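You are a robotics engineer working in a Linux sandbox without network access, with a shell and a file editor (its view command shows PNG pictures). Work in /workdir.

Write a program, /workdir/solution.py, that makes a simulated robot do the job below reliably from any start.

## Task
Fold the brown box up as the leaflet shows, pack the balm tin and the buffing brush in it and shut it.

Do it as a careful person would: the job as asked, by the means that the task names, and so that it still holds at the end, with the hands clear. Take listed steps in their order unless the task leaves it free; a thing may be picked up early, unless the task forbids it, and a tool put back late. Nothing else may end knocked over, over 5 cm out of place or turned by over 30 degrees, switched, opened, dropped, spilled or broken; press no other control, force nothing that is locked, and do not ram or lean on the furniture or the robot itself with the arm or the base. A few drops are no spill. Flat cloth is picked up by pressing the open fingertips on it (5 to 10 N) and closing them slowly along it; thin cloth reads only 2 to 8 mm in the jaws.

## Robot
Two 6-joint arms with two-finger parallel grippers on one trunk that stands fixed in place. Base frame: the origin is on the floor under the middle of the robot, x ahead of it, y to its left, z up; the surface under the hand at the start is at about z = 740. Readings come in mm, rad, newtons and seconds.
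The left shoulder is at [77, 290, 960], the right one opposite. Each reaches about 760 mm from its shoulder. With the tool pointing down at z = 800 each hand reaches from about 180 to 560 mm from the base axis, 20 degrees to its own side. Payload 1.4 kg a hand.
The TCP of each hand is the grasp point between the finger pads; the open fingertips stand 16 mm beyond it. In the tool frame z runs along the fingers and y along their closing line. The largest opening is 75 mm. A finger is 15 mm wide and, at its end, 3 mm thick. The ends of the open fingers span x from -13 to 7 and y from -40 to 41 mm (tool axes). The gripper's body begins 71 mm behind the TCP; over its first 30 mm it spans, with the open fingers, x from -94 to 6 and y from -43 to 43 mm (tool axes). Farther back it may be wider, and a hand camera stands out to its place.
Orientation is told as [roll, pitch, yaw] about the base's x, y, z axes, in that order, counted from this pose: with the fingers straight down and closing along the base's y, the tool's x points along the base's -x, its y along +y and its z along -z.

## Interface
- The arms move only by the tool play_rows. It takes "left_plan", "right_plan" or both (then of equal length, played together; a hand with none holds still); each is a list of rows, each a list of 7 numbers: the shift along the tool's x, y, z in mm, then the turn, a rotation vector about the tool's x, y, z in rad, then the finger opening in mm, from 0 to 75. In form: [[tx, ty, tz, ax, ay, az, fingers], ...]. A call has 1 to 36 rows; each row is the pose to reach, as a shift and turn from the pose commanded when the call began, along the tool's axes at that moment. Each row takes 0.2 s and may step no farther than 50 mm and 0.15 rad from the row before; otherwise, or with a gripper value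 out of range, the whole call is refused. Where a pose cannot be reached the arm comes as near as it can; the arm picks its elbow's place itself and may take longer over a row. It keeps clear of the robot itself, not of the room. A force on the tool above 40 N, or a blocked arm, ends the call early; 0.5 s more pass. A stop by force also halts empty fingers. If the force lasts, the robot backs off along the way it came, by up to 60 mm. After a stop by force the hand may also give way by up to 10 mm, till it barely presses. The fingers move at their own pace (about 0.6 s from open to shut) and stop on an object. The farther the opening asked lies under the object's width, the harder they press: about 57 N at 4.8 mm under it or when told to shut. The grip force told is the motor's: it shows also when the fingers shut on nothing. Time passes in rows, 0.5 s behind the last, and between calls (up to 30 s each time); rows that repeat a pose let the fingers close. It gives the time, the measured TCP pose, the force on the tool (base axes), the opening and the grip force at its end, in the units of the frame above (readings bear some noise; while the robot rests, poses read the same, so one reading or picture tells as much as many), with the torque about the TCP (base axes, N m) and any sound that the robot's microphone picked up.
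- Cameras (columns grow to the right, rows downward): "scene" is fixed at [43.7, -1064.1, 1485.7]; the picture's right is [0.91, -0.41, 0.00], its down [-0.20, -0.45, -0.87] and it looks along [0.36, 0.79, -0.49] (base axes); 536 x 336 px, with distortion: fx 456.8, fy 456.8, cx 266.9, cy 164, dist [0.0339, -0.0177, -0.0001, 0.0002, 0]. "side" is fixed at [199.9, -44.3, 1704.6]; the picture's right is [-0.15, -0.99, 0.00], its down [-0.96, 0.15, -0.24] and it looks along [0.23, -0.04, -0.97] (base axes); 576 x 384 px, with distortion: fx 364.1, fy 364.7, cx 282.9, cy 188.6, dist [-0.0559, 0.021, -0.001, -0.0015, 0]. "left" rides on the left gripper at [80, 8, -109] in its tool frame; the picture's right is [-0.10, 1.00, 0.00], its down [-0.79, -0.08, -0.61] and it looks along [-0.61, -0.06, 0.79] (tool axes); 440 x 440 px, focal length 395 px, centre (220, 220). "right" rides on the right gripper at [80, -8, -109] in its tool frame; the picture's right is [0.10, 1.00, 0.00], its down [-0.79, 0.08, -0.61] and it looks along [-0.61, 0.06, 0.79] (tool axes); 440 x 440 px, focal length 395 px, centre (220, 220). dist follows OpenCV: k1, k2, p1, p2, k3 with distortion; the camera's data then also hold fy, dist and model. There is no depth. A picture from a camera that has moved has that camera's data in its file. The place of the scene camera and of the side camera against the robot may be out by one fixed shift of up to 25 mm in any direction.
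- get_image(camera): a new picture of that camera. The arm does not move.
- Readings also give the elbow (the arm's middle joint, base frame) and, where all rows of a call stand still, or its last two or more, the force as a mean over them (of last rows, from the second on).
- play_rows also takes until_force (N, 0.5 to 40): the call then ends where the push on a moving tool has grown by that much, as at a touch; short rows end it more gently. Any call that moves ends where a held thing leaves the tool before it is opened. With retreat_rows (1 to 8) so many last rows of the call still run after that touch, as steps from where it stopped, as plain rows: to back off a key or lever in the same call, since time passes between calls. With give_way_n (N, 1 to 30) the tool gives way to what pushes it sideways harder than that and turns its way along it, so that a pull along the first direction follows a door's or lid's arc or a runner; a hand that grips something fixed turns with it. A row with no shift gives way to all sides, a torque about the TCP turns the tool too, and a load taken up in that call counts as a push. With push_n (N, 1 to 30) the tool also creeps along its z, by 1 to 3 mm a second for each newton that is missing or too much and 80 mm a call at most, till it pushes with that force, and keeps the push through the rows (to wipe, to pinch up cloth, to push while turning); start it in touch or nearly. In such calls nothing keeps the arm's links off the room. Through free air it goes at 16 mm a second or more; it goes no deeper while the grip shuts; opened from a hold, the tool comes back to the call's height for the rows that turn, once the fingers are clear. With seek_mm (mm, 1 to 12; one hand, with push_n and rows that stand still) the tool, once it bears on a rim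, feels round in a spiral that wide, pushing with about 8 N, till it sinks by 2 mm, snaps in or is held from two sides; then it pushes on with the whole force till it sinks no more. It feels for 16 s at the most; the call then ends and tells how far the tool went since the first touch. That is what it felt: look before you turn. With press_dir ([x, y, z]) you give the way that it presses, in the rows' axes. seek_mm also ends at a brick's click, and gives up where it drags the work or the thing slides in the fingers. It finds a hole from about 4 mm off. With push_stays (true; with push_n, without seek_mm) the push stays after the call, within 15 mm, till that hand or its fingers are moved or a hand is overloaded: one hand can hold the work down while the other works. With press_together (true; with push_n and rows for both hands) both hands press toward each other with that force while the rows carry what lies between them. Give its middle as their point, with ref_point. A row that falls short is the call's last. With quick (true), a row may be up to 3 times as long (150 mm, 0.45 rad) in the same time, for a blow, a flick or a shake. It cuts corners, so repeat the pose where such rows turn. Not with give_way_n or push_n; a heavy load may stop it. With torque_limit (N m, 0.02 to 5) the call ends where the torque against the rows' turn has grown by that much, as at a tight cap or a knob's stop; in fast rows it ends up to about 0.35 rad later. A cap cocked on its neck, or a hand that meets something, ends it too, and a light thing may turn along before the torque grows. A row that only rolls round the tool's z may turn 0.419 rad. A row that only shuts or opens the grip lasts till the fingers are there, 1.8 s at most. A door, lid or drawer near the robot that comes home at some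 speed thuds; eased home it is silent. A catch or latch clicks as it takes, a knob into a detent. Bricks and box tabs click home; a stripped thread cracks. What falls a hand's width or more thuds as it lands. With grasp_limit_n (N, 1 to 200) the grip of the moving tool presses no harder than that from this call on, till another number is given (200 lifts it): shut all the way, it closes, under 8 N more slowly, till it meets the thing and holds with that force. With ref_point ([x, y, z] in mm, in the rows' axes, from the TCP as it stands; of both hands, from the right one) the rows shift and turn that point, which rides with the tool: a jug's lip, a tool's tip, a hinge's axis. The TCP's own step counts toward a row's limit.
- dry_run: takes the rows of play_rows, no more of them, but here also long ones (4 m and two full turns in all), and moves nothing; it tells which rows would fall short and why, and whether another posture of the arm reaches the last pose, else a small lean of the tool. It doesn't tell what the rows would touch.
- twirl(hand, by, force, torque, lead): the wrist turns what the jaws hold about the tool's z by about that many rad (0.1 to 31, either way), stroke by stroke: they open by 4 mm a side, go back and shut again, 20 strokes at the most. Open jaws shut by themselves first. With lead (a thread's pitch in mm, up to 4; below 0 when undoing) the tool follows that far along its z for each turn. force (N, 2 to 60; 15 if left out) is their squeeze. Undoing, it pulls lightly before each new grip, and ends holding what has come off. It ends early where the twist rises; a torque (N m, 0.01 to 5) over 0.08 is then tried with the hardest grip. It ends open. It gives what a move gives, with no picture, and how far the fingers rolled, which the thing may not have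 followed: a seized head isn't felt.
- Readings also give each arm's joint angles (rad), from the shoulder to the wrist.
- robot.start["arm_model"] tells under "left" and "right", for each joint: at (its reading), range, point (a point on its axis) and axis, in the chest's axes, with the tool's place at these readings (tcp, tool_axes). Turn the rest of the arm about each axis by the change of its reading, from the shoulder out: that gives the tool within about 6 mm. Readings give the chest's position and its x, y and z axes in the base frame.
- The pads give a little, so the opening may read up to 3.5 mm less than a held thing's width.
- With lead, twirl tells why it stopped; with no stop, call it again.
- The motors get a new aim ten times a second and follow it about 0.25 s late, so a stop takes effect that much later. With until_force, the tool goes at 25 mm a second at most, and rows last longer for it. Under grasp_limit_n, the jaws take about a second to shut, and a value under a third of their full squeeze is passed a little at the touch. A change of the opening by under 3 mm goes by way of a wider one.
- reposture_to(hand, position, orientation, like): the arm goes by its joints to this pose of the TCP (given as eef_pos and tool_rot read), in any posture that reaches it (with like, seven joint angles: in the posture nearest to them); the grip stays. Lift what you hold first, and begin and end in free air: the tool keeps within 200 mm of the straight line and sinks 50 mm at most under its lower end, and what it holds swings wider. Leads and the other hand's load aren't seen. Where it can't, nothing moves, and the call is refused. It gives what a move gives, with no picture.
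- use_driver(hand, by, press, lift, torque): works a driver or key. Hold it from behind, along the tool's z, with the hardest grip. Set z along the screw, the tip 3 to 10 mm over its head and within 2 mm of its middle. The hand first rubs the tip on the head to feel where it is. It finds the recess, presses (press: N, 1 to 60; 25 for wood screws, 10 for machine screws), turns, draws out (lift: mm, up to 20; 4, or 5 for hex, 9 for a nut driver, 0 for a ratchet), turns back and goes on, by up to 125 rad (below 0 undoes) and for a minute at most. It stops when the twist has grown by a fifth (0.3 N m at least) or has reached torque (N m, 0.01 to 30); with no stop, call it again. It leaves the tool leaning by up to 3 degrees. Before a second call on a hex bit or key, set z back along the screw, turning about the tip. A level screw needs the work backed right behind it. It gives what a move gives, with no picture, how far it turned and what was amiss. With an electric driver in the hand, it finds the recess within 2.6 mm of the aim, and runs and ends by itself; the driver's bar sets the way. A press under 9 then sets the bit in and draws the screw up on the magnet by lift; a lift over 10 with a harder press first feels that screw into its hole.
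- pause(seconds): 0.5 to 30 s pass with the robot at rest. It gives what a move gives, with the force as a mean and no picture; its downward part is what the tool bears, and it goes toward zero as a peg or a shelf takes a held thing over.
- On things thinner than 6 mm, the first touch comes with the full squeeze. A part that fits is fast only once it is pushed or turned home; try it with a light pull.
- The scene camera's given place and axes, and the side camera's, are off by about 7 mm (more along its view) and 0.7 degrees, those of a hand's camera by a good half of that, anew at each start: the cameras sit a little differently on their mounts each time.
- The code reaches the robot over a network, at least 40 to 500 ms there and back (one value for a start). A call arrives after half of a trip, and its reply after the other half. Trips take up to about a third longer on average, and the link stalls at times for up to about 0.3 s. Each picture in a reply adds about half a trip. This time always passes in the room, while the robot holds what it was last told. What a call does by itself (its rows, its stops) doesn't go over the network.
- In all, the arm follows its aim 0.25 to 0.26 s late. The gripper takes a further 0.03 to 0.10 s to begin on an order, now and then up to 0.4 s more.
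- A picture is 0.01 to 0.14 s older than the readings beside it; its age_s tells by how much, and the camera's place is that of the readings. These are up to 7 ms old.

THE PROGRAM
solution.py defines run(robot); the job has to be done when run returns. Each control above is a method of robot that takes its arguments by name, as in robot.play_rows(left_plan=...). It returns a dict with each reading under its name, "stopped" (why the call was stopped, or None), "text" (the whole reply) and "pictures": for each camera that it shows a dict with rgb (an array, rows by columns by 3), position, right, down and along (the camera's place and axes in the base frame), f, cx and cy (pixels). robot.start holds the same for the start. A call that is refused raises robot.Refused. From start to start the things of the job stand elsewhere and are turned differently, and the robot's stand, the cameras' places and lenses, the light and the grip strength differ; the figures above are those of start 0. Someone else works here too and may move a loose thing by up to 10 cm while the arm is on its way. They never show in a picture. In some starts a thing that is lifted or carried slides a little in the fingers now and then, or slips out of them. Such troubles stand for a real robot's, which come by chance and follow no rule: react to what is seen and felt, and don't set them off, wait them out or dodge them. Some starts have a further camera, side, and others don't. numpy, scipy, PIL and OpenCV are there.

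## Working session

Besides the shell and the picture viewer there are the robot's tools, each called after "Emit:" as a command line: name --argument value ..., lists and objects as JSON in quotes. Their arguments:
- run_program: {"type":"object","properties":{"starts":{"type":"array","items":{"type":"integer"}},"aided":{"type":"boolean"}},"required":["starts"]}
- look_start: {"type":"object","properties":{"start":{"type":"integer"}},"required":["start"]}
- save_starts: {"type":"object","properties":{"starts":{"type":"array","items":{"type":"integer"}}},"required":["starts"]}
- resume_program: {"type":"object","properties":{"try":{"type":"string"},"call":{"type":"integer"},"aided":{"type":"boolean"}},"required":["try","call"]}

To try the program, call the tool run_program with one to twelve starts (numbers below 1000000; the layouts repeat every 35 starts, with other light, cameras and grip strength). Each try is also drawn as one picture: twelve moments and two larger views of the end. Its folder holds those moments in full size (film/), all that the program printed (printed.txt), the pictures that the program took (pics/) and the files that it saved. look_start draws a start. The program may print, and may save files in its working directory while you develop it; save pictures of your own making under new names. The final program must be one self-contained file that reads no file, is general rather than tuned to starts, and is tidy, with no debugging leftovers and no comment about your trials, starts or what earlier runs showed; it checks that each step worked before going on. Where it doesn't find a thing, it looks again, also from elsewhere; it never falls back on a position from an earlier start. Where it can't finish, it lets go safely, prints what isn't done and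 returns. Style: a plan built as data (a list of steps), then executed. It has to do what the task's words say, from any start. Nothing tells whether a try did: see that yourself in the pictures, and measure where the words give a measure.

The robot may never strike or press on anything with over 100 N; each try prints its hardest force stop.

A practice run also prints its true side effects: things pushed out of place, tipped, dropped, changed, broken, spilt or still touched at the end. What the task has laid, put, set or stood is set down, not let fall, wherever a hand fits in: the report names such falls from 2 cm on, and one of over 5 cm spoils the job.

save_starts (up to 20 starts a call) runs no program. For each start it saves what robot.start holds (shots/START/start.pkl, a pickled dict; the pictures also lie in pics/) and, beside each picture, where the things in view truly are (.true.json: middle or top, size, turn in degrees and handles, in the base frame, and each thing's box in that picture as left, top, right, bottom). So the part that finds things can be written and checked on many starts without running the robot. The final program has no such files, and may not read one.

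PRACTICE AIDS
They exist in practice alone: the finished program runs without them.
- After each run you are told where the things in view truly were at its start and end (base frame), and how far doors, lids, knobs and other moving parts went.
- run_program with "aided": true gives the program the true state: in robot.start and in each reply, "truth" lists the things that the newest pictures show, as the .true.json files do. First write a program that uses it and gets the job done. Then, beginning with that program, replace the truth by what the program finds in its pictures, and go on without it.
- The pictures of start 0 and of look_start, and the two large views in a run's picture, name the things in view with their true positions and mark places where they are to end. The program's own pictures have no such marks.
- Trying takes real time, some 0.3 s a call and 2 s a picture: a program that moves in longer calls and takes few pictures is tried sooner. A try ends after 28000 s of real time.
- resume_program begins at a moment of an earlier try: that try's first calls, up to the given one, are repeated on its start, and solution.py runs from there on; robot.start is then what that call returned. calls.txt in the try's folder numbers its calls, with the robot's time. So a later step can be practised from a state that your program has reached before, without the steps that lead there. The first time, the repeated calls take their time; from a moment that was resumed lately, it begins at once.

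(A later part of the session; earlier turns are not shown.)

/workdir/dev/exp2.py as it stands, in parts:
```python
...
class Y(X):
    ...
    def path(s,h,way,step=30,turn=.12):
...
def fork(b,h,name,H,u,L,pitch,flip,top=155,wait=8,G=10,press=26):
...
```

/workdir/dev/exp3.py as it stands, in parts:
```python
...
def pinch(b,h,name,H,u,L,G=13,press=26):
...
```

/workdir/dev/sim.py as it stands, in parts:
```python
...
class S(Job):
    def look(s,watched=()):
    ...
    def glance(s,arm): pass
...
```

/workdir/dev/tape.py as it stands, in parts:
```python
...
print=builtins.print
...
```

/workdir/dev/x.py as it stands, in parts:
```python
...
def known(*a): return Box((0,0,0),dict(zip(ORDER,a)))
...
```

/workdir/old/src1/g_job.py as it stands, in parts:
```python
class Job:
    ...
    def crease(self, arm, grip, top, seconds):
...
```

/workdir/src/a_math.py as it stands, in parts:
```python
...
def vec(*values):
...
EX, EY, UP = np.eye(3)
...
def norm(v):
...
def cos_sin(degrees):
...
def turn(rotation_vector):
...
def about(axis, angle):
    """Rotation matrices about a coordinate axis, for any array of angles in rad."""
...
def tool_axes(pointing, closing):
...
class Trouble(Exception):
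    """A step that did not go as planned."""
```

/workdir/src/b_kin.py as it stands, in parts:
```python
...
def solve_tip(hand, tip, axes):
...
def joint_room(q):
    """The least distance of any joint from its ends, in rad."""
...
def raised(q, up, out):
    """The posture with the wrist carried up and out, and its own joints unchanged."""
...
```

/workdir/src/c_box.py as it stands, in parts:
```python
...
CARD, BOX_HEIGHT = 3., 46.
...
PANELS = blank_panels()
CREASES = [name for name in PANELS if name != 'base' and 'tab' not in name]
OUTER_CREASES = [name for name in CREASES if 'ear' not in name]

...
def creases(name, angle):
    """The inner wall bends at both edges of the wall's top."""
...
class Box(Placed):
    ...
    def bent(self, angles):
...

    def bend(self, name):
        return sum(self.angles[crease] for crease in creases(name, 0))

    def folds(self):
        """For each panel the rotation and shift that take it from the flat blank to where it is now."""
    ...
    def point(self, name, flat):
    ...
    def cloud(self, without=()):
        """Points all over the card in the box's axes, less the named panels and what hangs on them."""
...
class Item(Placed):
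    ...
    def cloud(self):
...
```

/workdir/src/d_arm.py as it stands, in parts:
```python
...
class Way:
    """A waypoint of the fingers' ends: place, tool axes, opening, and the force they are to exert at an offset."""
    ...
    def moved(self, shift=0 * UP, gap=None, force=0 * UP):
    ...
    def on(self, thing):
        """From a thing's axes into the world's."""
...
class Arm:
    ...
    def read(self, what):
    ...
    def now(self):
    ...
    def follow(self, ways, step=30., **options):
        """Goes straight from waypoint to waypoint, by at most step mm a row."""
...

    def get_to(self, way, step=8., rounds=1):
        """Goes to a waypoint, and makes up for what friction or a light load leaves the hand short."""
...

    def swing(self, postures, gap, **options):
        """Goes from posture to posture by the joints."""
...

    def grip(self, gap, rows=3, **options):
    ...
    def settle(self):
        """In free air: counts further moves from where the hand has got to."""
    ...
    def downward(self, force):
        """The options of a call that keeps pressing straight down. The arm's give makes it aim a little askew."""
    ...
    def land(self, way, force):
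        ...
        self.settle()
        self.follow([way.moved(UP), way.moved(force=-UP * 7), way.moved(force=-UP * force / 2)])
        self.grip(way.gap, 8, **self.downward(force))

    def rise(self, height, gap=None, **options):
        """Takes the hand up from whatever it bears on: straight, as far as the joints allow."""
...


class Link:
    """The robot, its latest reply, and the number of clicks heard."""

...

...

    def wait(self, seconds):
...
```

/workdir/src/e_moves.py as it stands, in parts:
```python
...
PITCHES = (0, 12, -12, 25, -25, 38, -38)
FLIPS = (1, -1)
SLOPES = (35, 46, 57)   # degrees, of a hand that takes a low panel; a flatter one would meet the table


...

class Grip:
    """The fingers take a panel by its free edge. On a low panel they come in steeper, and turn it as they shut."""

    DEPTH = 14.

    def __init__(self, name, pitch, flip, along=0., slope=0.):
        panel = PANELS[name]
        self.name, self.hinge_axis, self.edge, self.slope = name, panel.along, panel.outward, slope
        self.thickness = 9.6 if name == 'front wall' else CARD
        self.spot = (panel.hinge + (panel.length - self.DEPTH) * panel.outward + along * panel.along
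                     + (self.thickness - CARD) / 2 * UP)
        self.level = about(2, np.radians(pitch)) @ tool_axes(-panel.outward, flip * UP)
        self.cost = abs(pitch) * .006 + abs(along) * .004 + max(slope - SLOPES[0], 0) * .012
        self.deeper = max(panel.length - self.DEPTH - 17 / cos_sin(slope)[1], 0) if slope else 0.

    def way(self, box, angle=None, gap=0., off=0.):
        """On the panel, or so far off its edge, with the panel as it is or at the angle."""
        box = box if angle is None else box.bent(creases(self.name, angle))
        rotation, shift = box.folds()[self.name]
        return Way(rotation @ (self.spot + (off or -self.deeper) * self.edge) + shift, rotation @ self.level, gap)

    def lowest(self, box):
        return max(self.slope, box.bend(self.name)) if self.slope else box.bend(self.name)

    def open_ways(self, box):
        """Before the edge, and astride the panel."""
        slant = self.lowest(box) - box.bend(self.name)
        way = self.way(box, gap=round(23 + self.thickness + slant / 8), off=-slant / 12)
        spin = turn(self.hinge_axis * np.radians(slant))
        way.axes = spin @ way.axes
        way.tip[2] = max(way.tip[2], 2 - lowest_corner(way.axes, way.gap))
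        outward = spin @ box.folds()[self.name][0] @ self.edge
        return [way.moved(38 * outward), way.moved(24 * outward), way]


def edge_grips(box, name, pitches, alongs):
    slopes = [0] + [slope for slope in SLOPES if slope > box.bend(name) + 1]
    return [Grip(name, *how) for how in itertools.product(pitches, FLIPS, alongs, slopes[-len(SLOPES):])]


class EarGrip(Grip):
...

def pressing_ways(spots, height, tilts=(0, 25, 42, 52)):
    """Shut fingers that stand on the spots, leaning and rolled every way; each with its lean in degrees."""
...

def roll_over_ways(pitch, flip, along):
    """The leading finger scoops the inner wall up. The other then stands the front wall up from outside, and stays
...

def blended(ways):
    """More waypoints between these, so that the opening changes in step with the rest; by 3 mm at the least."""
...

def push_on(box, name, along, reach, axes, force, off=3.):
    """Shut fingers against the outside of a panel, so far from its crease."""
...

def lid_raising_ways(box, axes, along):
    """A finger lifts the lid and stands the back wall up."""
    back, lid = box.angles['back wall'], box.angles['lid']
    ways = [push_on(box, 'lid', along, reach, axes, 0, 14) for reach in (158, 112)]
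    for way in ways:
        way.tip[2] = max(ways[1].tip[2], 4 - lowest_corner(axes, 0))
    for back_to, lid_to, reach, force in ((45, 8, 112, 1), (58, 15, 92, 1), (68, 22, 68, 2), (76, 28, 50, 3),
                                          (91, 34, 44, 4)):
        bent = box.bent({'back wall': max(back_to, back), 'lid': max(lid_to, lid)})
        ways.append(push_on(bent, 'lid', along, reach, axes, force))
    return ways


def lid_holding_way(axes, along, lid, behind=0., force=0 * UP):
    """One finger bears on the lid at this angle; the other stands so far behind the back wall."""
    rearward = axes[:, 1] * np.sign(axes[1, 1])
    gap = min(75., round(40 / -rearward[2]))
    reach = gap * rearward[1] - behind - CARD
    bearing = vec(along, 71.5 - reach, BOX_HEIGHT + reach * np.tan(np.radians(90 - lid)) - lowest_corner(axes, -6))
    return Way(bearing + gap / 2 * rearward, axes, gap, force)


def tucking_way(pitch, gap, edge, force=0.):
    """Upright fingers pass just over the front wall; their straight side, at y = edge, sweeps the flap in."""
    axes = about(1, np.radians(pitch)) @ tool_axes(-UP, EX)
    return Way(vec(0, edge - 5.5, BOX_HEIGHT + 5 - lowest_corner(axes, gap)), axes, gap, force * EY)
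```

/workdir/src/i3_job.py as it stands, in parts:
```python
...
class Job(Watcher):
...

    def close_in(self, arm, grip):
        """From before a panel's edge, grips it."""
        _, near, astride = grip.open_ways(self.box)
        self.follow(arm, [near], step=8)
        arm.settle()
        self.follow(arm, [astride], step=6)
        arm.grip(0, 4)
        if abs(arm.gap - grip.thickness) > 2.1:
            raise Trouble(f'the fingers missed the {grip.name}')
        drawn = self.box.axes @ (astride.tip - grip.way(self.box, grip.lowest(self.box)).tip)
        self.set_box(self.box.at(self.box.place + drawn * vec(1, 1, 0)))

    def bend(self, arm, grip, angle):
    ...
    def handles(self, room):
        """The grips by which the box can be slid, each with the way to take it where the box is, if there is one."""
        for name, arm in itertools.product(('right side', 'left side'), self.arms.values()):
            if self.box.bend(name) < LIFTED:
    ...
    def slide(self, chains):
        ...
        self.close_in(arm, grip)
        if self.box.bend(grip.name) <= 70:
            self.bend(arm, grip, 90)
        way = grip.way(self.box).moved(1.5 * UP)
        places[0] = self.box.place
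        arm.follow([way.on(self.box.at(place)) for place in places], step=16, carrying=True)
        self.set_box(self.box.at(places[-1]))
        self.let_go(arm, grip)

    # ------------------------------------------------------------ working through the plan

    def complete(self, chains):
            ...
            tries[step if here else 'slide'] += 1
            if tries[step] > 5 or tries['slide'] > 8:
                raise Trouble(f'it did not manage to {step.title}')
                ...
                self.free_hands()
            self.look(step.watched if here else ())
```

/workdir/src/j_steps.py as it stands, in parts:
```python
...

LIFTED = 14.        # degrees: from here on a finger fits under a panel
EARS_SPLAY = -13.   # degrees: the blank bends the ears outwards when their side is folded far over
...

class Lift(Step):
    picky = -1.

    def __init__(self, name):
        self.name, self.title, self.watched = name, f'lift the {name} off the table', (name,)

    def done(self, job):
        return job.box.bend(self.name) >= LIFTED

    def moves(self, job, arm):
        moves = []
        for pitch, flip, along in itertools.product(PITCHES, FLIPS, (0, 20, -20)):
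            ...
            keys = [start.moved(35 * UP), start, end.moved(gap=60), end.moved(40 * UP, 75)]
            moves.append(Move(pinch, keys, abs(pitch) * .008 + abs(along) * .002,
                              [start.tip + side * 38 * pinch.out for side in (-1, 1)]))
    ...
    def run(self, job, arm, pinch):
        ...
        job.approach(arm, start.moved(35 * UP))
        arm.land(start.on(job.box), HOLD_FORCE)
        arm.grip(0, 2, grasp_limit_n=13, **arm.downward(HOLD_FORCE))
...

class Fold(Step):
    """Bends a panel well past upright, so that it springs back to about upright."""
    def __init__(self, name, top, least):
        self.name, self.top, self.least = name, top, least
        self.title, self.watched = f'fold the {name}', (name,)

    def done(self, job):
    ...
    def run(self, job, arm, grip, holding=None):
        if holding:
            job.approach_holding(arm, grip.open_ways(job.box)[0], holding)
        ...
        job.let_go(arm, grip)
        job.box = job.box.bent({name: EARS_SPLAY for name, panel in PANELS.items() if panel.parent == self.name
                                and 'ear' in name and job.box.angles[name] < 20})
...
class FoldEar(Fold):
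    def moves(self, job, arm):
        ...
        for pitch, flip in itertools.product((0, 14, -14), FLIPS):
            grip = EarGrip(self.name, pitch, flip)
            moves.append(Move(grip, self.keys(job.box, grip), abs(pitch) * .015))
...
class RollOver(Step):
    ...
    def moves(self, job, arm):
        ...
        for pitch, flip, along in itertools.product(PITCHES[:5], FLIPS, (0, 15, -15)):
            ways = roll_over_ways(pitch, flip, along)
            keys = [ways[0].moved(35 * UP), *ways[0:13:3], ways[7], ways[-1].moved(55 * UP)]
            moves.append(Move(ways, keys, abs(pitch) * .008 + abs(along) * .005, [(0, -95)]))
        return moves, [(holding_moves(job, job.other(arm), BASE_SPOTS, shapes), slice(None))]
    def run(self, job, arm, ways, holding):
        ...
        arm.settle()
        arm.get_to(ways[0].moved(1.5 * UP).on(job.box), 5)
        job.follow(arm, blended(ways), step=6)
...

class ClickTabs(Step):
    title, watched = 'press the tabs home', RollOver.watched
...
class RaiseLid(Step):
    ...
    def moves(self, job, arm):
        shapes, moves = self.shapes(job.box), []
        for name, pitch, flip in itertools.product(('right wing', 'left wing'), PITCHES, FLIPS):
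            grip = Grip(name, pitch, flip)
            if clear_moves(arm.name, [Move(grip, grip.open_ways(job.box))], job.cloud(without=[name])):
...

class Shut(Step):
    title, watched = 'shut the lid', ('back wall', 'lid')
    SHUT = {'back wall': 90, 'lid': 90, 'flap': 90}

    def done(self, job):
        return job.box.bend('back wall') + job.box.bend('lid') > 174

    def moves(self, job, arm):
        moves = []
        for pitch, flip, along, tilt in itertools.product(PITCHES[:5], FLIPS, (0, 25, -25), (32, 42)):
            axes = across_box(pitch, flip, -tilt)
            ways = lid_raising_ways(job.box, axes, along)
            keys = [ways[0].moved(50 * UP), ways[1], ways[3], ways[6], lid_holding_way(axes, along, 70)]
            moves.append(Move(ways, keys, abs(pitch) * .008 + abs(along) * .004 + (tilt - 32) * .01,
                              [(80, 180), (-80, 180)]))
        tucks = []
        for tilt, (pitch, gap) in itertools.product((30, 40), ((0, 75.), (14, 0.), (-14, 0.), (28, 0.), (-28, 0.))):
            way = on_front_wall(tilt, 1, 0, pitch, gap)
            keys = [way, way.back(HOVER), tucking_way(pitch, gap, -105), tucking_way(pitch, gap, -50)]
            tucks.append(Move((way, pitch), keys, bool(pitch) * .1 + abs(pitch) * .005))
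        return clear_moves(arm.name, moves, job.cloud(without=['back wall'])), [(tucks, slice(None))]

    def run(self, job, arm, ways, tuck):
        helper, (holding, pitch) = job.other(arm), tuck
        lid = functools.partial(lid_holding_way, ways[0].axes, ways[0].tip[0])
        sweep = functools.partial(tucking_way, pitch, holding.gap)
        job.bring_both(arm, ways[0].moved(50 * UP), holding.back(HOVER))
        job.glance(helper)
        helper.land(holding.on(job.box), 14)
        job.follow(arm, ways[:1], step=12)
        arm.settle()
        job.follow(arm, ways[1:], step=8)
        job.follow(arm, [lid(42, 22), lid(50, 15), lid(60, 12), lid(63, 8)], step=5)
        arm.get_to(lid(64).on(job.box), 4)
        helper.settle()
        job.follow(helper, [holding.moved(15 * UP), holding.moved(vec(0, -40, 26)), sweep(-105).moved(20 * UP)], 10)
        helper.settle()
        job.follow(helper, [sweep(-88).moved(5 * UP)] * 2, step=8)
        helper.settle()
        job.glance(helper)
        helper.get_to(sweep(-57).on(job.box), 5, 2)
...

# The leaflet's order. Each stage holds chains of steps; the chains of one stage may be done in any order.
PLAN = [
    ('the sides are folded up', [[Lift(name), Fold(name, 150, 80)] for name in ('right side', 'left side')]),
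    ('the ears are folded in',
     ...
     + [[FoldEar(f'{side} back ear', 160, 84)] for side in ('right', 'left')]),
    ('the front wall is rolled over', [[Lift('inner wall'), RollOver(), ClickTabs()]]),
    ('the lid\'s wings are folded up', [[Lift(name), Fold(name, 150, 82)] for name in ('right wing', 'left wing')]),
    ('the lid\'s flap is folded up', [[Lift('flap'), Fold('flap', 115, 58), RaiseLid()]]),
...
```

```bash
cd /workdir && export OMP_NUM_THREADS=1 OPENBLAS_NUM_THREADS=1; python3 dev/tape.py 077_start12 514 600 bw l f rw lw| grep -v ' land '
```

```text
521 L grip 0,-67,47 F-2,-3,14 g74 lag-4,8,10 a31,0,66,88,89   
522 R run -2,251,66 F0,0,2 g0 lag0,-2,2 a31,0,66,88,89   
523 R run 2,45,88 F3,5,4 g0 lag3,0,5 a91,32,66,88,89   
524 R run 0,56,50 F4,4,4 g61 lag1,-3,6 a91,55,66,88,89   
525 R get_to -1,51,50 F4,6,3 g60 lag0,0,3 a91,59,66,88,89   
526 R get_to -1,51,48 F1,4,4 g61 lag0,0,5 a91,60,66,88,89   
527 L run 4,-114,54 F-1,0,-2 g75 lag5,-4,-17 a91,60,66,88,89 box-1,-2,1   
528 L run -3,-100,58 F1,-1,1 g75 lag-2,-7,2 a91,60,66,88,89   
531 L get_to 2,-67,50 F3,-4,-1 g75 lag2,-6,-1 a91,58,91,88,89   
532 L get_to 1,-60,50 F6,-5,-1 g75 lag4,-6,-2 a91,57,102,88,89 box0,-2,0   
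533 L get_to 0,-60,51 F6,-3,0 g75 lag5,-6,-2 a91,57,103,88,89   
534 R get_to 1,52,48 F2,6,8 g60 lag0,-3,9 a91,58,104,88,89   
535 R get_to 1,53,46 F0,7,13 g61 lag1,-6,16 a91,58,105,88,89   
536 L get_to 0,-63,49 F-6,0,0 g74 lag1,-3,-2 a91,60,103,88,89   
537 L get_to 0,-62,49 F2,-3,-3 g75 lag2,-5,-4 a91,60,103,88,89   
538 R get_to 0,52,45 F1,7,6 g61 lag0,-6,11 a91,60,105,88,89 box0,-3,0   
539 R get_to 0,53,43 F2,5,12 g61 lag0,-10,18 a91,60,105,88,89   
540 L get_to 1,-64,48 F-5,-1,0 g74 lag2,-3,-3 a91,61,101,88,89   
541 L get_to 0,-64,50 F3,-3,-2 g75 lag3,-6,-4 a91,61,100,88,89   
542 R get_to 0,53,43 F2,8,8 g60 lag0,-7,14 a91,61,102,88,89 box0,-2,0   
543 R get_to 0,54,41 F1,5,13 g61 lag-1,-13,21 a90,61,102,88,89   
544 L get_to 0,-67,48 F-4,-1,0 g74 lag1,-3,-3 a90,62,96,88,89   
545 L get_to 0,-67,49 F3,-3,-3 g75 lag3,-6,-4 a90,62,96,88,89   
546 L run -1,-54,76 F6,-7,-5 g75 lag2,-17,-5 a91,49,101,88,89 box1,-6,1   
547 L get_to 1,-45,47 F-3,-13,6 g75 lag3,-7,3 a83,69,116,88,89 box0,2,0   
548 L get_to 1,-50,42 F5,-20,3 g74 lag5,-13,1 a84,71,112,88,89 box-1,4,-1   
549 L get_to 1,-49,44 F7,-20,3 g74 lag5,-16,1 a84,71,112,88,89 tilt1  
550 L wait 1,-50,43 F4,-18,2 g74  a84,71,111,88,89 box0,2,0   
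551 R rise 1,47,72 F0,7,-6 g61 lag1,17,-37 a83,69,112,88,89 box1,27,-1 tilt6  
552 L rise -3,-4,114 F-1,-2,-4 g74 lag-5,4,-3 a67,48,86,88,89 box-1,-49,0   
shut lid R 1.0/0.9
567 L grip 0,-67,47 F-1,-3,15 g74 lag-4,7,9 a39,32,66,88,89   
568 R run -3,164,133 F1,0,1 g0 lag-2,-3,3 a39,32,66,88,89   
569 R run 3,43,88 F5,3,3 g0 lag3,-2,5 a76,56,66,88,89   
570 R run 3,45,68 F3,7,16 g59 lag3,-13,25 a91,64,66,88,89   
571 R get_to 3,43,68 F2,12,17 g60 lag4,-7,22 a91,64,67,88,89   
572 R get_to 2,44,67 F1,10,24 g59 lag6,-12,31 a91,64,67,88,89   
573 L run 5,-116,55 F-3,0,-2 g74 lag5,-5,-16 a91,80,62,88,89 box-1,-2,0   
574 L run 1,-99,57 F4,-1,1 g74 lag1,-5,1 a91,80,62,88,89   
577 L get_to 0,-75,51 F1,-7,6 g74 lag0,-13,0 a91,80,65,88,89   
578 L get_to -1,-74,50 F4,-11,7 g74 lag-2,-23,-1 a91,80,65,88,89   
579 L get_to 2,-75,49 F-4,-10,6 g74 lag-2,-24,-3 a91,80,65,88,89   
580 R get_to 3,43,66 F-1,13,20 g59 lag3,-10,27 a91,80,65,88,89   
581 R get_to 2,45,65 F2,9,24 g59 lag5,-17,36 a91,80,65,88,89   
582 L get_to 1,-76,50 F4,-5,4 g74 lag1,-14,-1 a91,80,64,88,89   
583 L get_to -1,-74,51 F2,-10,6 g74 lag-1,-21,-1 a91,80,64,88,89   
584 R get_to 3,43,65 F-1,15,24 g59 lag3,-10,31 a91,80,64,88,89   
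585 R get_to 2,45,65 F1,13,28 g59 lag5,-18,40 a91,80,64,88,89   
586 L get_to 1,-78,49 F-2,-4,4 g74 lag1,-13,-2 a91,80,64,88,89   
587 L get_to -3,-74,51 F3,-9,4 g74 lag-2,-19,-2 a91,80,64,88,89 box0,-2,1   
588 R get_to 4,43,65 F-2,18,27 g59 lag3,-11,36 a92,80,64,88,89   
589 R get_to 4,46,61 F2,13,29 g58 lag6,-18,41 a92,80,64,88,89   
590 L get_to -1,-77,50 F-2,-3,2 g74 lag0,-9,-1 a92,80,63,88,89   
591 L get_to -2,-76,50 F2,-8,3 g74 lag-2,-16,-2 a92,80,63,88,89   
592 L run -4,-44,81 F5,-2,0 g74 lag-4,1,0 a92,82,56,88,89 box-1,-3,0   
593 L get_to 2,-45,49 F2,-1,11 g74 lag2,0,5 a91,86,14,88,89   
594 L get_to 2,-45,48 F7,-6,20 g74 lag4,0,9 a91,87,2,88,89   
595 L get_to 2,-45,45 F6,-4,20 g74 lag6,0,10 a91,88,-47,88,89   
596 L wait 3,-43,43 F3,-3,15 g74  a89,92,-54,88,89 box-1,-2,-1   
597 R rise 2,53,88 F0,0,-2 g60 lag-1,6,-45 a87,94,-54,88,89   
598 L rise -1,-40,103 F-2,-1,-3 g74 lag-4,2,-9 a84,72,-6,88,89   
```

```bash
cd /workdir && export OMP_NUM_THREADS=1 OPENBLAS_NUM_THREADS=1 && python3 - <<'E'
import sys; sys.path.insert(0,'tools')
from ed import *
between('src/d_arm.py','    def get_to(self','    def swing(','''    def track(self, ways, step=8., most=10.):
        """Goes from waypoint to waypoint, and makes up at each for what friction or a load left the hand short."""
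        extra = 0 * UP
        for way in ways:
            self.follow([way.moved(extra, force=way.force)] * 2, step)
            extra = np.clip(extra + way.tip - self.now().tip, -most, most)

''')
between('src/d_arm.py','    def rise(','class Link','''    def unload(self):
        """Stays in place, but stops pressing on whatever the hand bears on."""
        self.settle()
        if norm(self.force) > 9:
            way = self.now()
            self.follow([way.moved(force=self.force * part) for part in (.3, .6, .85)], step=10)
            self.settle()

    def rise(self, height):
        """Takes the hand up from whatever it bears on: straight, as far as the joints allow."""
        self.unload()
        way = self.now()
        ways = [way.moved(part * UP) for part in np.arange(height, 0, -12)[::-1]]
        ways = list(itertools.takewhile(lambda up: joint_room(solve_tip(self.name, up.tip, up.axes)) > 0, ways))
        self.follow(ways, step=13)
        self.settle()
        rest = height - 12 * len(ways)
        for out in (0, -30, -60, 30) if rest > 0 else ():
            if joint_room(raised(self.q, rest, out)) > -.01:
                self.swing([self.q, raised(self.q, rest, out)], way.gap)
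                self.settle()
                break


''')
sub('src/d_arm.py','way.moved(force=-UP * 7), way.moved(force=-UP * force / 2)','way.moved(force=-UP * 5), way.moved(force=-UP * force * .55)')
between('src/e_moves.py','class Grip:','def pressing_ways','''class Grip:
    """The fingers take a panel by its free edge. On a low panel they come in steeper, with one finger along the
    table, and turn the panel into line as they shut."""

    DEPTH = 14.

    def __init__(self, box, name, pitch, flip, along=0., slope=0.):
        self.name, self.panel, self.edge, self.slope = name, PANELS[name], PANELS[name].outward, slope
        self.level = about(2, np.radians(pitch)) @ tool_axes(-self.edge, flip * UP)
        self.depth = self.DEPTH
        if slope:
            axes = turn(self.panel.along * np.radians(slope)) @ self.level
            under = self.panel.length * cos_sin(box.bend(name))[1] + lowest_corner(axes, 0) - 1
            self.depth = min(under / cos_sin(slope)[1], self.DEPTH + 2)
        self.spot = self.panel.hinge + (self.panel.length - self.depth) * self.edge + along * self.panel.along
        self.cost = (abs(pitch) * .006 + abs(along) * .004 + max(slope - SLOPES[0], 0) * .012
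                     + max(self.DEPTH - 2 - self.depth, 0) * .05)

    def way(self, box, angle=None, gap=0., off=1.5):
        """On the panel, or so far off its edge, with the panel as it is or at the angle."""
        box = box if angle is None else box.bent(creases(self.name, angle))
        rotation, shift = box.folds()[self.name]
        return Way(rotation @ (self.spot + off * self.edge) + shift, rotation @ self.level, gap)

    def lowest(self, box):
        return max(self.slope, box.bend(self.name)) if self.slope else box.bend(self.name)

    def open_ways(self, box):
        """Before the edge, close to it, and astride the panel."""
        angle = self.lowest(box)
        c, s = cos_sin(angle - box.bend(self.name))
        gap = max(26, round(2 * self.panel.length * s + CARD + 2))
        way = functools.partial(self.way, box, angle, gap)
        sunk = self.panel.length * (c - 1)
        aside = min(max(self.panel.length * s + 10 - gap / 2, 0) / max(cos_sin(angle)[1], .5), 12) * self.edge
        return [way(sunk + 40).moved(aside), way(sunk + self.depth / 2 + 2 + 15 * (not s)).moved(aside), way(sunk)]


def edge_grips(box, name, pitches, alongs):
    slopes = [0] + [slope for slope in SLOPES if slope > box.bend(name) + 1]
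    return [Grip(box, name, *how) for how in itertools.product(pitches, FLIPS, alongs, slopes[-len(SLOPES):])]


class EarGrip(Grip):
    """The fingers come down on an ear's upper edge."""

    def __init__(self, box, name, pitch, flip):
        super().__init__(box, name, pitch, flip)
        self.edge = PANELS[self.panel.parent].outward
        self.spot = self.panel.hinge + 32 * self.panel.outward + 3 * self.edge
        self.level = about(2, np.radians(pitch)) @ tool_axes(-self.edge, flip * UP)


''')
between('src/e_moves.py','def roll_over_ways','def blended','''def fork(finger, axes, gap, side, force=0 * UP):
    """Fingers that close across the box, with one of them at a point and the other to this side of it in y."""
    across = axes[:, 1] * np.sign(axes[1, 1]) * side
    return Way(finger + gap / 2 * across - UP * lowest_corner(axes, -6), axes, gap, force)


def outside_of(box, name, along, reach, off=0.):
    """A point so far off the outside of a panel, and so far from its crease."""
    panel = PANELS[name]
    return box.point(name, vec(along, panel.hinge[1], -off) + reach * panel.outward)


def roll_over_ways(box, pitch, flip, along):
    """The leading finger scoops the inner wall up. The other then stands the front wall up from outside, and stays
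    against it while the leading one carries the inner wall over and down to the floor."""
    front_now, bend_now = box.bend('front wall'), box.bend('inner wall')
    scooping = across_box(pitch, flip, 45)
    ways = [fork(vec(along, y, 2), scooping, 0., -1) for y in (-174, -153)]
    least = 0
    for front, bend, behind in ((12, 18, None), (32, 30, None), (54, 38, 30), (72, 44, 12), (88, 52, -1),
                                (88, 72, -1), (88, 92, -1), (88, 115, -1), (88, 135, -1)):
        if front > front_now + 5:
            least = min(bend_now + .5 * (front - front_now), 135)
        bend = max(bend, least)
        top = min(.7 * bend, 96)
        shape = box.bent({'front wall': front, 'wall top': top, 'inner wall': bend - top})
        finger = outside_of(shape, 'inner wall', along, 28)
        tilt = min(45, np.interp(front + bend, (140, 180, 203, 223), (45, 26, 16, 8)) + (88 - front) * .8)
        c, s = cos_sin(front)
        within = (finger - PANELS['front wall'].hinge) @ vec(0, s, c) + CARD
        gap = 0. if behind is None else min(within / cos_sin(tilt + front - 90)[0] + behind, 70.)
        ways.append(fork(finger, across_box(pitch, flip, tilt), gap, -1, -UP * np.interp(bend, (60, 110), (0, 4))))
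    return ways + [fork(vec(along, -47, z), across_box(pitch, flip), 27., -1, -3 * UP) for z in (15, 8)]


''')
between('src/e_moves.py','def push_on',None,'''def lid_raising_ways(box, axes, along):
    """The leading finger lifts the lid and stands the back wall up. The other then takes over behind the wall."""
    back_now, lid_now = box.bend('back wall'), box.bend('lid')
    fingers = [outside_of(box, 'lid', along, reach, 14) for reach in (158, 112)]
    for finger in fingers:
        finger[2] = max(fingers[1][2], 4 - lowest_corner(axes, 0))
    ways = [Way(finger, axes, 0.) for finger in fingers]
    for back, lid, reach, force in ((45, 8, 112, 1), (58, 15, 92, 1), (68, 22, 68, 2), (76, 28, 50, 3)):
        shape = box.bent({'back wall': max(back, back_now), 'lid': max(lid, lid_now)})
        ways.append(Way(outside_of(shape, 'lid', along, reach, 3), axes, 0., force * shape.folds()['lid'][0][:, 2]))
    gap = min(75., round(40 / abs(axes[2, 1])))
    reach = gap * abs(axes[1, 1]) - CARD
    holding = vec(along, 71.5 - reach, BOX_HEIGHT + reach * np.tan(np.radians(90 - LID_HELD)))
    return ways + [fork(finger, axes, opening, 1, -3 * EY) for finger, opening in (
        (vec(along, 56, 84), 0.), (vec(along, 54, 82), 75.), (vec(along, 50, 70), 75.), (holding, gap))]


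def tucking_ways(box, pitch, flip, along):
    """One finger takes the lid down, while the other bends the flap in far enough to pass the front wall."""
    ways = []
    for lid, flap, reach, off, tilt, push in (
            (LID_HELD, 0, 26, 12, 0, 0), (LID_HELD + 1, 0, 26, 2, 0, 0), (61, 92, 26, 0, 14, 2),
            (65, 112, 26, 0, 24, 4), (70, 122, 26, 0, 28, 4), (75, 122, 24, 0, 26, 4), (80, 118, 14, 0, 16, 4)):
        shape = box.bent({'back wall': 90, 'lid': lid, 'flap': max(flap, min(box.bend('flap'), 75))})
        finger = outside_of(shape, 'flap', along, reach, off)
        axes = across_box(pitch, flip, tilt)
        normal = -shape.folds()['lid'][0][:, 2]
        gap = (outside_of(shape, 'lid', along, 0, off) - finger) @ normal / (flip * axes[:, 1] @ normal)
        ways.append(fork(finger, axes, min(gap, 75.), 1, push * EY))
    upright = across_box(pitch, flip)
    return ([ways[0].moved(40 * UP)] + ways
            + [fork(vec(along, -34, z), upright, 52., -1, -push * UP) for z, push in ((60, 1), (BOX_HEIGHT, 5))])


''')
sub('src/e_moves.py',"FLIPS = (1, -1)\n","FLIPS = (1, -1)\nLID_HELD = 57.          # degrees: the wings are in the box by then, and the flap still well above it\n")
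between('src/i3_job.py','    def close_in(','    def bend(','''    def close_in(self, arm, grip):
        """From before a panel's edge, grips it."""
        _, near, astride = grip.open_ways(self.box)
        self.follow(arm, [near.back(6)], step=8)
        arm.settle()
        arm.track([near.on(self.box), astride.on(self.box)], step=6, most=5)
        shut = grip.way(self.box, grip.lowest(self.box))
        self.follow(arm, blended([astride, shut])[::3] + [shut] * 4)
        if abs(arm.gap - CARD) > 2.1:
            raise Trouble(f'the fingers missed the {grip.name}')

''')
sub('src/i3_job.py','''        if self.box.bend(grip.name) <= 70:
            self.bend(arm, grip, 90)
        way = grip.way(self.box).moved(1.5 * UP)
''','''        resting = self.box.bend(grip.name)
        if resting <= 70:
            self.bend(arm, grip, 90)
        way = grip.way(self.box)
''')
sub('src/i3_job.py','''        self.let_go(arm, grip)

    # ---''','''        self.let_go(arm, grip)
        self.box = self.box.bent({grip.name: max(resting, rest_after(85))})

    # ---''')
sub('src/i3_job.py',"self.look(step.watched if here else ())","self.look(step.watched if here else [name for name in SIDES if 0 < self.box.bend(name) <= 70])")
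sub('src/i3_job.py',"itertools.product(('right side', 'left side'), self.arms.values())","itertools.product(SIDES, self.arms.values())")
sub('src/c_box.py',"OUTER_CREASES =","SIDES, WINGS = ('right side', 'left side'), ('right wing', 'left wing')\nOUTER_CREASES =")
sub('src/i3_job.py',"tries[step] > 5","tries[step] > 7")
sub('src/j_steps.py',"LIFTED = 14. ","LIFTED = 17. ")
between('src/j_steps.py','class Lift(Step):','    def moves','''class Lift(Step):
    picky = -1.

    def __init__(self, name, least=LIFTED):
        self.name, self.least = name, least
        self.title, self.watched = f'lift the {name} off the table', tuple(creases(name, 0))

    def done(self, job):
        return job.box.bend(self.name) >= self.least

''')
between('src/j_steps.py',"        arm.land(start.on(job.box), HOLD_FORCE)",'class Fold(Step)','''        arm.land(start.on(job.box), 11)
        arm.grip(65, 2)
        arm.grip(65, 6, **arm.downward(HOLD_FORCE))
        c, s = cos_sin(begun_at)
        anchor = arm.gap + 1 - pinch.length * c - 1.5 * s
        slack = start.tip - pinch.way(anchor, arm.gap, -2.6, 0).tip
        job.follow(arm, [pinch.rolled(anchor, angle, begun_at).moved(slack, force=-6 * UP - 2 * pinch.out)
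                         for angle in [begun_at, *np.arange(begun_at, pinch.top + 1, 3)]],
                   grasp_limit_n=self.SQUEEZE, **arm.downward(HOLD_FORCE))
        job.link.wait(SETTING_TIME)
        arm.grip(min(arm.gap + 20, 75.), grasp_limit_n=200)
        arm.rise(40)
        job.box = job.box.bent(creases(self.name, 22))


''')
sub('src/j_steps.py',"    picky = -1.\n","    picky = -1.\n    SQUEEZE = 7.    # newtons: a harder one slips off the edge\n")
sub('src/j_steps.py',"Lift('inner wall')","Lift('inner wall', 14)")
sub('src/j_steps.py',"abs(pitch) * .008 + abs(along) * .002,","abs(pitch) * .014 + abs(along) * .002,")
sub('src/j_steps.py',"        self.title, self.watched = f'fold the {name}', (name,)\n","""        self.ears = [ear for ear, panel in PANELS.items() if panel.parent == name and 'ear' in ear]
        self.title, self.watched = f'fold the {name}', (name, *self.ears)
""")
between('src/j_steps.py',"        job.box = job.box.bent({name: EARS_SPLAY","        if holding:","        job.box = job.box.bent({ear: EARS_SPLAY for ear in self.ears if job.box.bend(ear) < 20})\n")
sub('src/j_steps.py',"EarGrip(self.name,","EarGrip(job.box, self.name,")
sub('src/j_steps.py',"itertools.product(('right wing', 'left wing'), PITCHES, FLIPS)","itertools.product(WINGS, PITCHES, FLIPS)")
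sub('src/j_steps.py',"grip = Grip(name, pitch, flip)","grip = Grip(job.box, name, pitch, flip)")
sub('src/j_steps.py','''            ways = roll_over_ways(pitch, flip, along)
            keys = [ways[0].moved(35 * UP), *ways[0:13:3], ways[7], ways[-1].moved(55 * UP)]
''','''            ways = roll_over_ways(job.box, pitch, flip, along)
            keys = [ways[0].moved(35 * UP), *ways[::2], ways[-1].moved(65 * UP)]
''')
between('src/j_steps.py',"        arm.get_to(ways[0].moved(1.5 * UP)",'class ClickTabs','''        arm.track([ways[0].on(job.box)] * 2, 5)
        job.follow(arm, blended(ways), step=6)
        arm.track([ways[-1].on(job.box)] * 2, 4, 5)
        foot = Way(ways[-1].tip * vec(1, 0, 1) - 68 * EY, ways[-1].axes, 6.)
        job.follow(arm, blended([ways[-1], foot]) + [foot] * 3)
        if arm.gap > 12:
            raise Trouble('the inner wall did not go down')
        job.follow(arm, [foot.moved(height * UP, 12.) for height in (1, 3, 13, 13)], step=6)
        job.box = job.box.bent(self.ROLLED)
        arm.grip(7.6, 4)
        arm.grip(7.6, 12, **arm.downward(28))
        arm.unload()
        arm.grip(26)
        arm.rise(80)
        job.other(arm).rise(HOVER)


''')
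between('src/j_steps.py','class Shut(Step):',"# The leaflet's order",'''class Shut(Step):
    """One hand holds the front wall down while the other brings the lid over; it then tucks the flap in."""

    title, watched = 'shut the lid', ('back wall', 'lid', 'flap')
    HELD, SHUT = {'back wall': 90, 'lid': LID_HELD}, {'back wall': 88, 'lid': 93, 'flap': 87}

    def done(self, job):
        lid = job.box.bend('back wall') + job.box.bend('lid')
        return lid > 175 and job.box.bend('flap') > 70

    def moves(self, job, arm):
        moves = []
        for pitch, flip, along, tilt in itertools.product(PITCHES[:5], FLIPS, (0, 25, -25), (32, 42)):
            ways = lid_raising_ways(job.box, across_box(pitch, flip, -tilt), along)
            moves.append(Move(ways, [ways[0].moved(50 * UP), ways[1], ways[3], ways[6], ways[-1]],
                              abs(pitch) * .008 + abs(along) * .004 + (tilt - 32) * .01, [(80, 180), (-80, 180)]))
        holds, tucks = [], []
        for tilt, (pitch, gap) in itertools.product((30, 40), ((0, 75.), (14, 0.), (-14, 0.), (28, 0.), (-28, 0.))):
            way = on_front_wall(tilt, 1, 0, pitch, gap)
            holds.append(Move(way, [way, way.back(HOVER)], bool(pitch) * .1 + abs(pitch) * .005))
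        for pitch, flip, along in itertools.product(PITCHES[:5], FLIPS, (0, 15, -15)):
            ways = tucking_ways(job.box, pitch, flip, along)
            tucks.append(Move(ways, [ways[0], ways[2], ways[5], ways[-1]], abs(pitch) * .008 + abs(along) * .004))
        return (clear_moves(arm.name, moves, job.cloud(without=['back wall'])),
                [(holds, slice(None)), (tucks, slice(-1, None))])

    def run(self, job, arm, ways, holding, tuck):
        helper = job.other(arm)
        job.bring_both(arm, ways[0].moved(50 * UP), holding.back(HOVER))
        job.glance(helper)
        helper.land(holding.on(job.box), 14)
        job.follow(arm, ways[:1], step=12)
        arm.settle()
        job.follow(arm, blended(ways), step=8)
        arm.track([ways[-1].on(job.box)] * 2, 4)
        job.box = job.box.bent(self.HELD)
        helper.unload()
        job.follow(helper, [holding.moved(12 * UP), holding.back(HOVER).moved(-20 * EY)], step=10)
        helper.settle()
        job.approach(helper, tuck[0])
        job.follow(helper, tuck[1:2], step=10)
        helper.settle()
        helper.track([way.on(job.box) for way in tuck[1:-2]], 5, 14)
        job.follow(helper, blended(tuck[-3:]), step=4)
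        helper.grip(tuck[-1].gap, 10, **helper.downward(10))
        job.link.wait(3 * SETTING_TIME)
        job.box = job.box.bent(self.SHUT)
        arm.unload()
        job.follow(arm, [ways[-1].moved(15 * EY), ways[-1].moved(vec(0, 30, 70))], step=10)
        arm.settle()
        helper.rise(70)


''')
sub('src/j_steps.py',"for name in ('right side', 'left side')])","for name in SIDES])")
sub('src/j_steps.py',"for name in ('right wing', 'left wing')])","for name in WINGS])")
E
cat > /tmp/t.py <<'E'
import sys; exec(open('/workdir/dev/tape.py').read().split("def rows")[0])
def P(ws):
    for w in ws:
        y=w.axes[:,1]*np.sign(w.axes[1,1]); print(' -',(w.tip-y*w.gap/2)[1:].round(),'+',(w.tip+y*w.gap/2)[1:].round(),'g',round(w.gap),'t',round(np.degrees(np.arcsin(y[2]))),end=';')
    print()
for a in ((0,16,0),(50,56,34),(31,58,3),(51,24,80)): print(a); P(roll_over_ways(known(88,88,88,88,95,95,*a),0,1,0))
b=known(88,88,88,88,95,95,90,80,100,30,0,88,88,66)
P(lid_raising_ways(b,across_box(0,1,-42),0)); P(tucking_ways(b,0,1,0))
for th,sl in((18,35),(18,57),(22,46),(46,57),(46,0)):
    b=known(th); g=Grip(b,'right side',0,1,0,sl); print(th,sl,'d',round(g.depth,1),[( (w.tip-w.axes[:,1]*w.gap/2*np.sign(w.axes[2,1]))[[0,2]].round().tolist(),w.gap) for w in g.open_ways(b)],'edge',b.point('right side',(135,0,0)).round())
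E
python3 /tmp/t.py
```

```text
(0, 16, 0)
 - [-174.    2.] + [-174.    2.] g 0 t 45; - [-153.    2.] + [-153.    2.] g 0 t 45; - [-144.   28.] + [-144.   28.] g 0 t 45; - [-126.   54.] + [-126.   54.] g 0 t 45; - [-134.   32.] + [-96.  71.] g 55 t 45; - [-99.  42.] + [-68.  73.] g 44 t 45; - [-75.  40.] + [-46.  66.] g 39 t 41; - [-75.  37.] + [-42.  60.] g 40 t 36; - [-75.  32.] + [-39.  49.] g 40 t 26; - [-74.  26.] + [-40.  36.] g 36 t 16; - [-74.  22.] + [-45.  26.] g 30 t 8; - [-74.  15.] + [-47.  15.] g 27 t 0; - [-74.   8.] + [-47.   8.] g 27 t 0;
(50, 56, 34)
 - [-174.    2.] + [-174.    2.] g 0 t 45; - [-153.    2.] + [-153.    2.] g 0 t 45; - [-145.   26.] + [-145.   26.] g 0 t 45; - [-127.   54.] + [-127.   54.] g 0 t 45; - [-135.   34.] + [-98.  71.] g 52 t 45; - [-91.  16.] + [-52.  51.] g 53 t 42; - [-74.  28.] + [-39.  40.] g 37 t 19; - [-74.  28.] + [-39.  40.] g 37 t 19; - [-74.  28.] + [-39.  40.] g 37 t 19; - [-74.  26.] + [-40.  36.] g 36 t 16; - [-74.  22.] + [-45.  26.] g 30 t 8; - [-74.  15.] + [-47.  15.] g 27 t 0; - [-74.   8.] + [-47.   8.] g 27 t 0;
(31, 58, 3)
 - [-174.    2.] + [-174.    2.] g 0 t 45; - [-153.    2.] + [-153.    2.] g 0 t 45; - [-145.   26.] + [-145.   26.] g 0 t 45; - [-127.   54.] + [-127.   54.] g 0 t 45; - [-126.   20.] + [-80.  66.] g 65 t 45; - [-93.  24.] + [-56.  62.] g 53 t 45; - [-75.  32.] + [-39.  51.] g 40 t 27; - [-75.  32.] + [-39.  51.] g 40 t 27; - [-75.  32.] + [-39.  49.] g 40 t 26; - [-74.  26.] + [-40.  36.] g 36 t 16; - [-74.  22.] + [-45.  26.] g 30 t 8; - [-74.  15.] + [-47.  15.] g 27 t 0; - [-74.   8.] + [-47.   8.] g 27 t 0;
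(51, 24, 80)
 - [-174.    2.] + [-174.    2.] g 0 t 45; - [-153.    2.] + [-153.    2.] g 0 t 45; - [-145.   26.] + [-145.   26.] g 0 t 45; - [-127.   54.] + [-127.   54.] g 0 t 45; - [-135.   34.] + [-98.  71.] g 52 t 45; - [-91.  15.] + [-51.  44.] g 50 t 36; - [-74.  25.] + [-41.  32.] g 34 t 13; - [-74.  25.] + [-41.  32.] g 34 t 13; - [-74.  25.] + [-41.  32.] g 34 t 13; - [-74.  25.] + [-41.  32.] g 34 t 13; - [-74.  22.] + [-45.  26.] g 30 t 8; - [-74.  15.] + [-47.  15.] g 27 t 0; - [-74.   8.] + [-47.   8.] g 27 t 0;
 - [253.  66.] + [253.  66.] g 0 t -42; - [214.  66.] + [214.  66.] g 0 t -42; - [173. 119.] + [173. 119.] g 0 t -42; - [126. 125.] + [126. 125.] g 0 t -42; - [ 92. 109.] + [ 92. 109.] g 0 t -42; - [74. 93.] + [74. 93.] g 0 t -42; - [56. 84.] + [56. 84.] g 0 t -42; - [54. 82.] + [110.  32.] g 75 t -42; - [50. 70.] + [106.  20.] g 75 t -42; - [30. 73.] + [74. 33.] g 60 t -42;
 - [-69. 154.] + [-11. 154.] g 58 t 0; - [-69. 114.] + [-11. 114.] g 58 t 0; - [-65. 103.] + [-16. 103.] g 49 t 0; - [-58.  87.] + [-19.  96.] g 40 t 14; - [-52.  75.] + [-20.  89.] g 35 t 24; - [-49.  64.] + [-21.  80.] g 33 t 28; - [-51.  56.] + [-20.  71.] g 35 t 26; - [-56.  54.] + [-25.  63.] g 33 t 16; - [-86.  60.] + [-34.  60.] g 52 t 0; - [-86.  46.] + [-34.  46.] g 52 t 0;
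18 35 d 16.0 [([166.0, 27.0], 30), ([141.0, 10.0], 30), ([121.0, 4.0], 30)] edge [133.   0.  14.]
18 57 d 12.9 [([159.0, 36.0], 60), ([141.0, 10.0], 60), ([128.0, 3.0], 60)] edge [133.   0.  14.]
22 46 d 16.0 [([161.0, 33.0], 40), ([140.0, 12.0], 40), ([122.0, 5.0], 40)] edge [132.   0.  16.]
46 57 d 16.0 [([145.0, 50.0], 26), ([129.0, 25.0], 26), ([117.0, 17.0], 26)] edge [123.   0.  32.]
46 0 d 14.0 [([149.0, 42.0], 26), ([138.0, 31.0], 26), ([121.0, 14.0], 26)] edge [123.   0.  32.]
```

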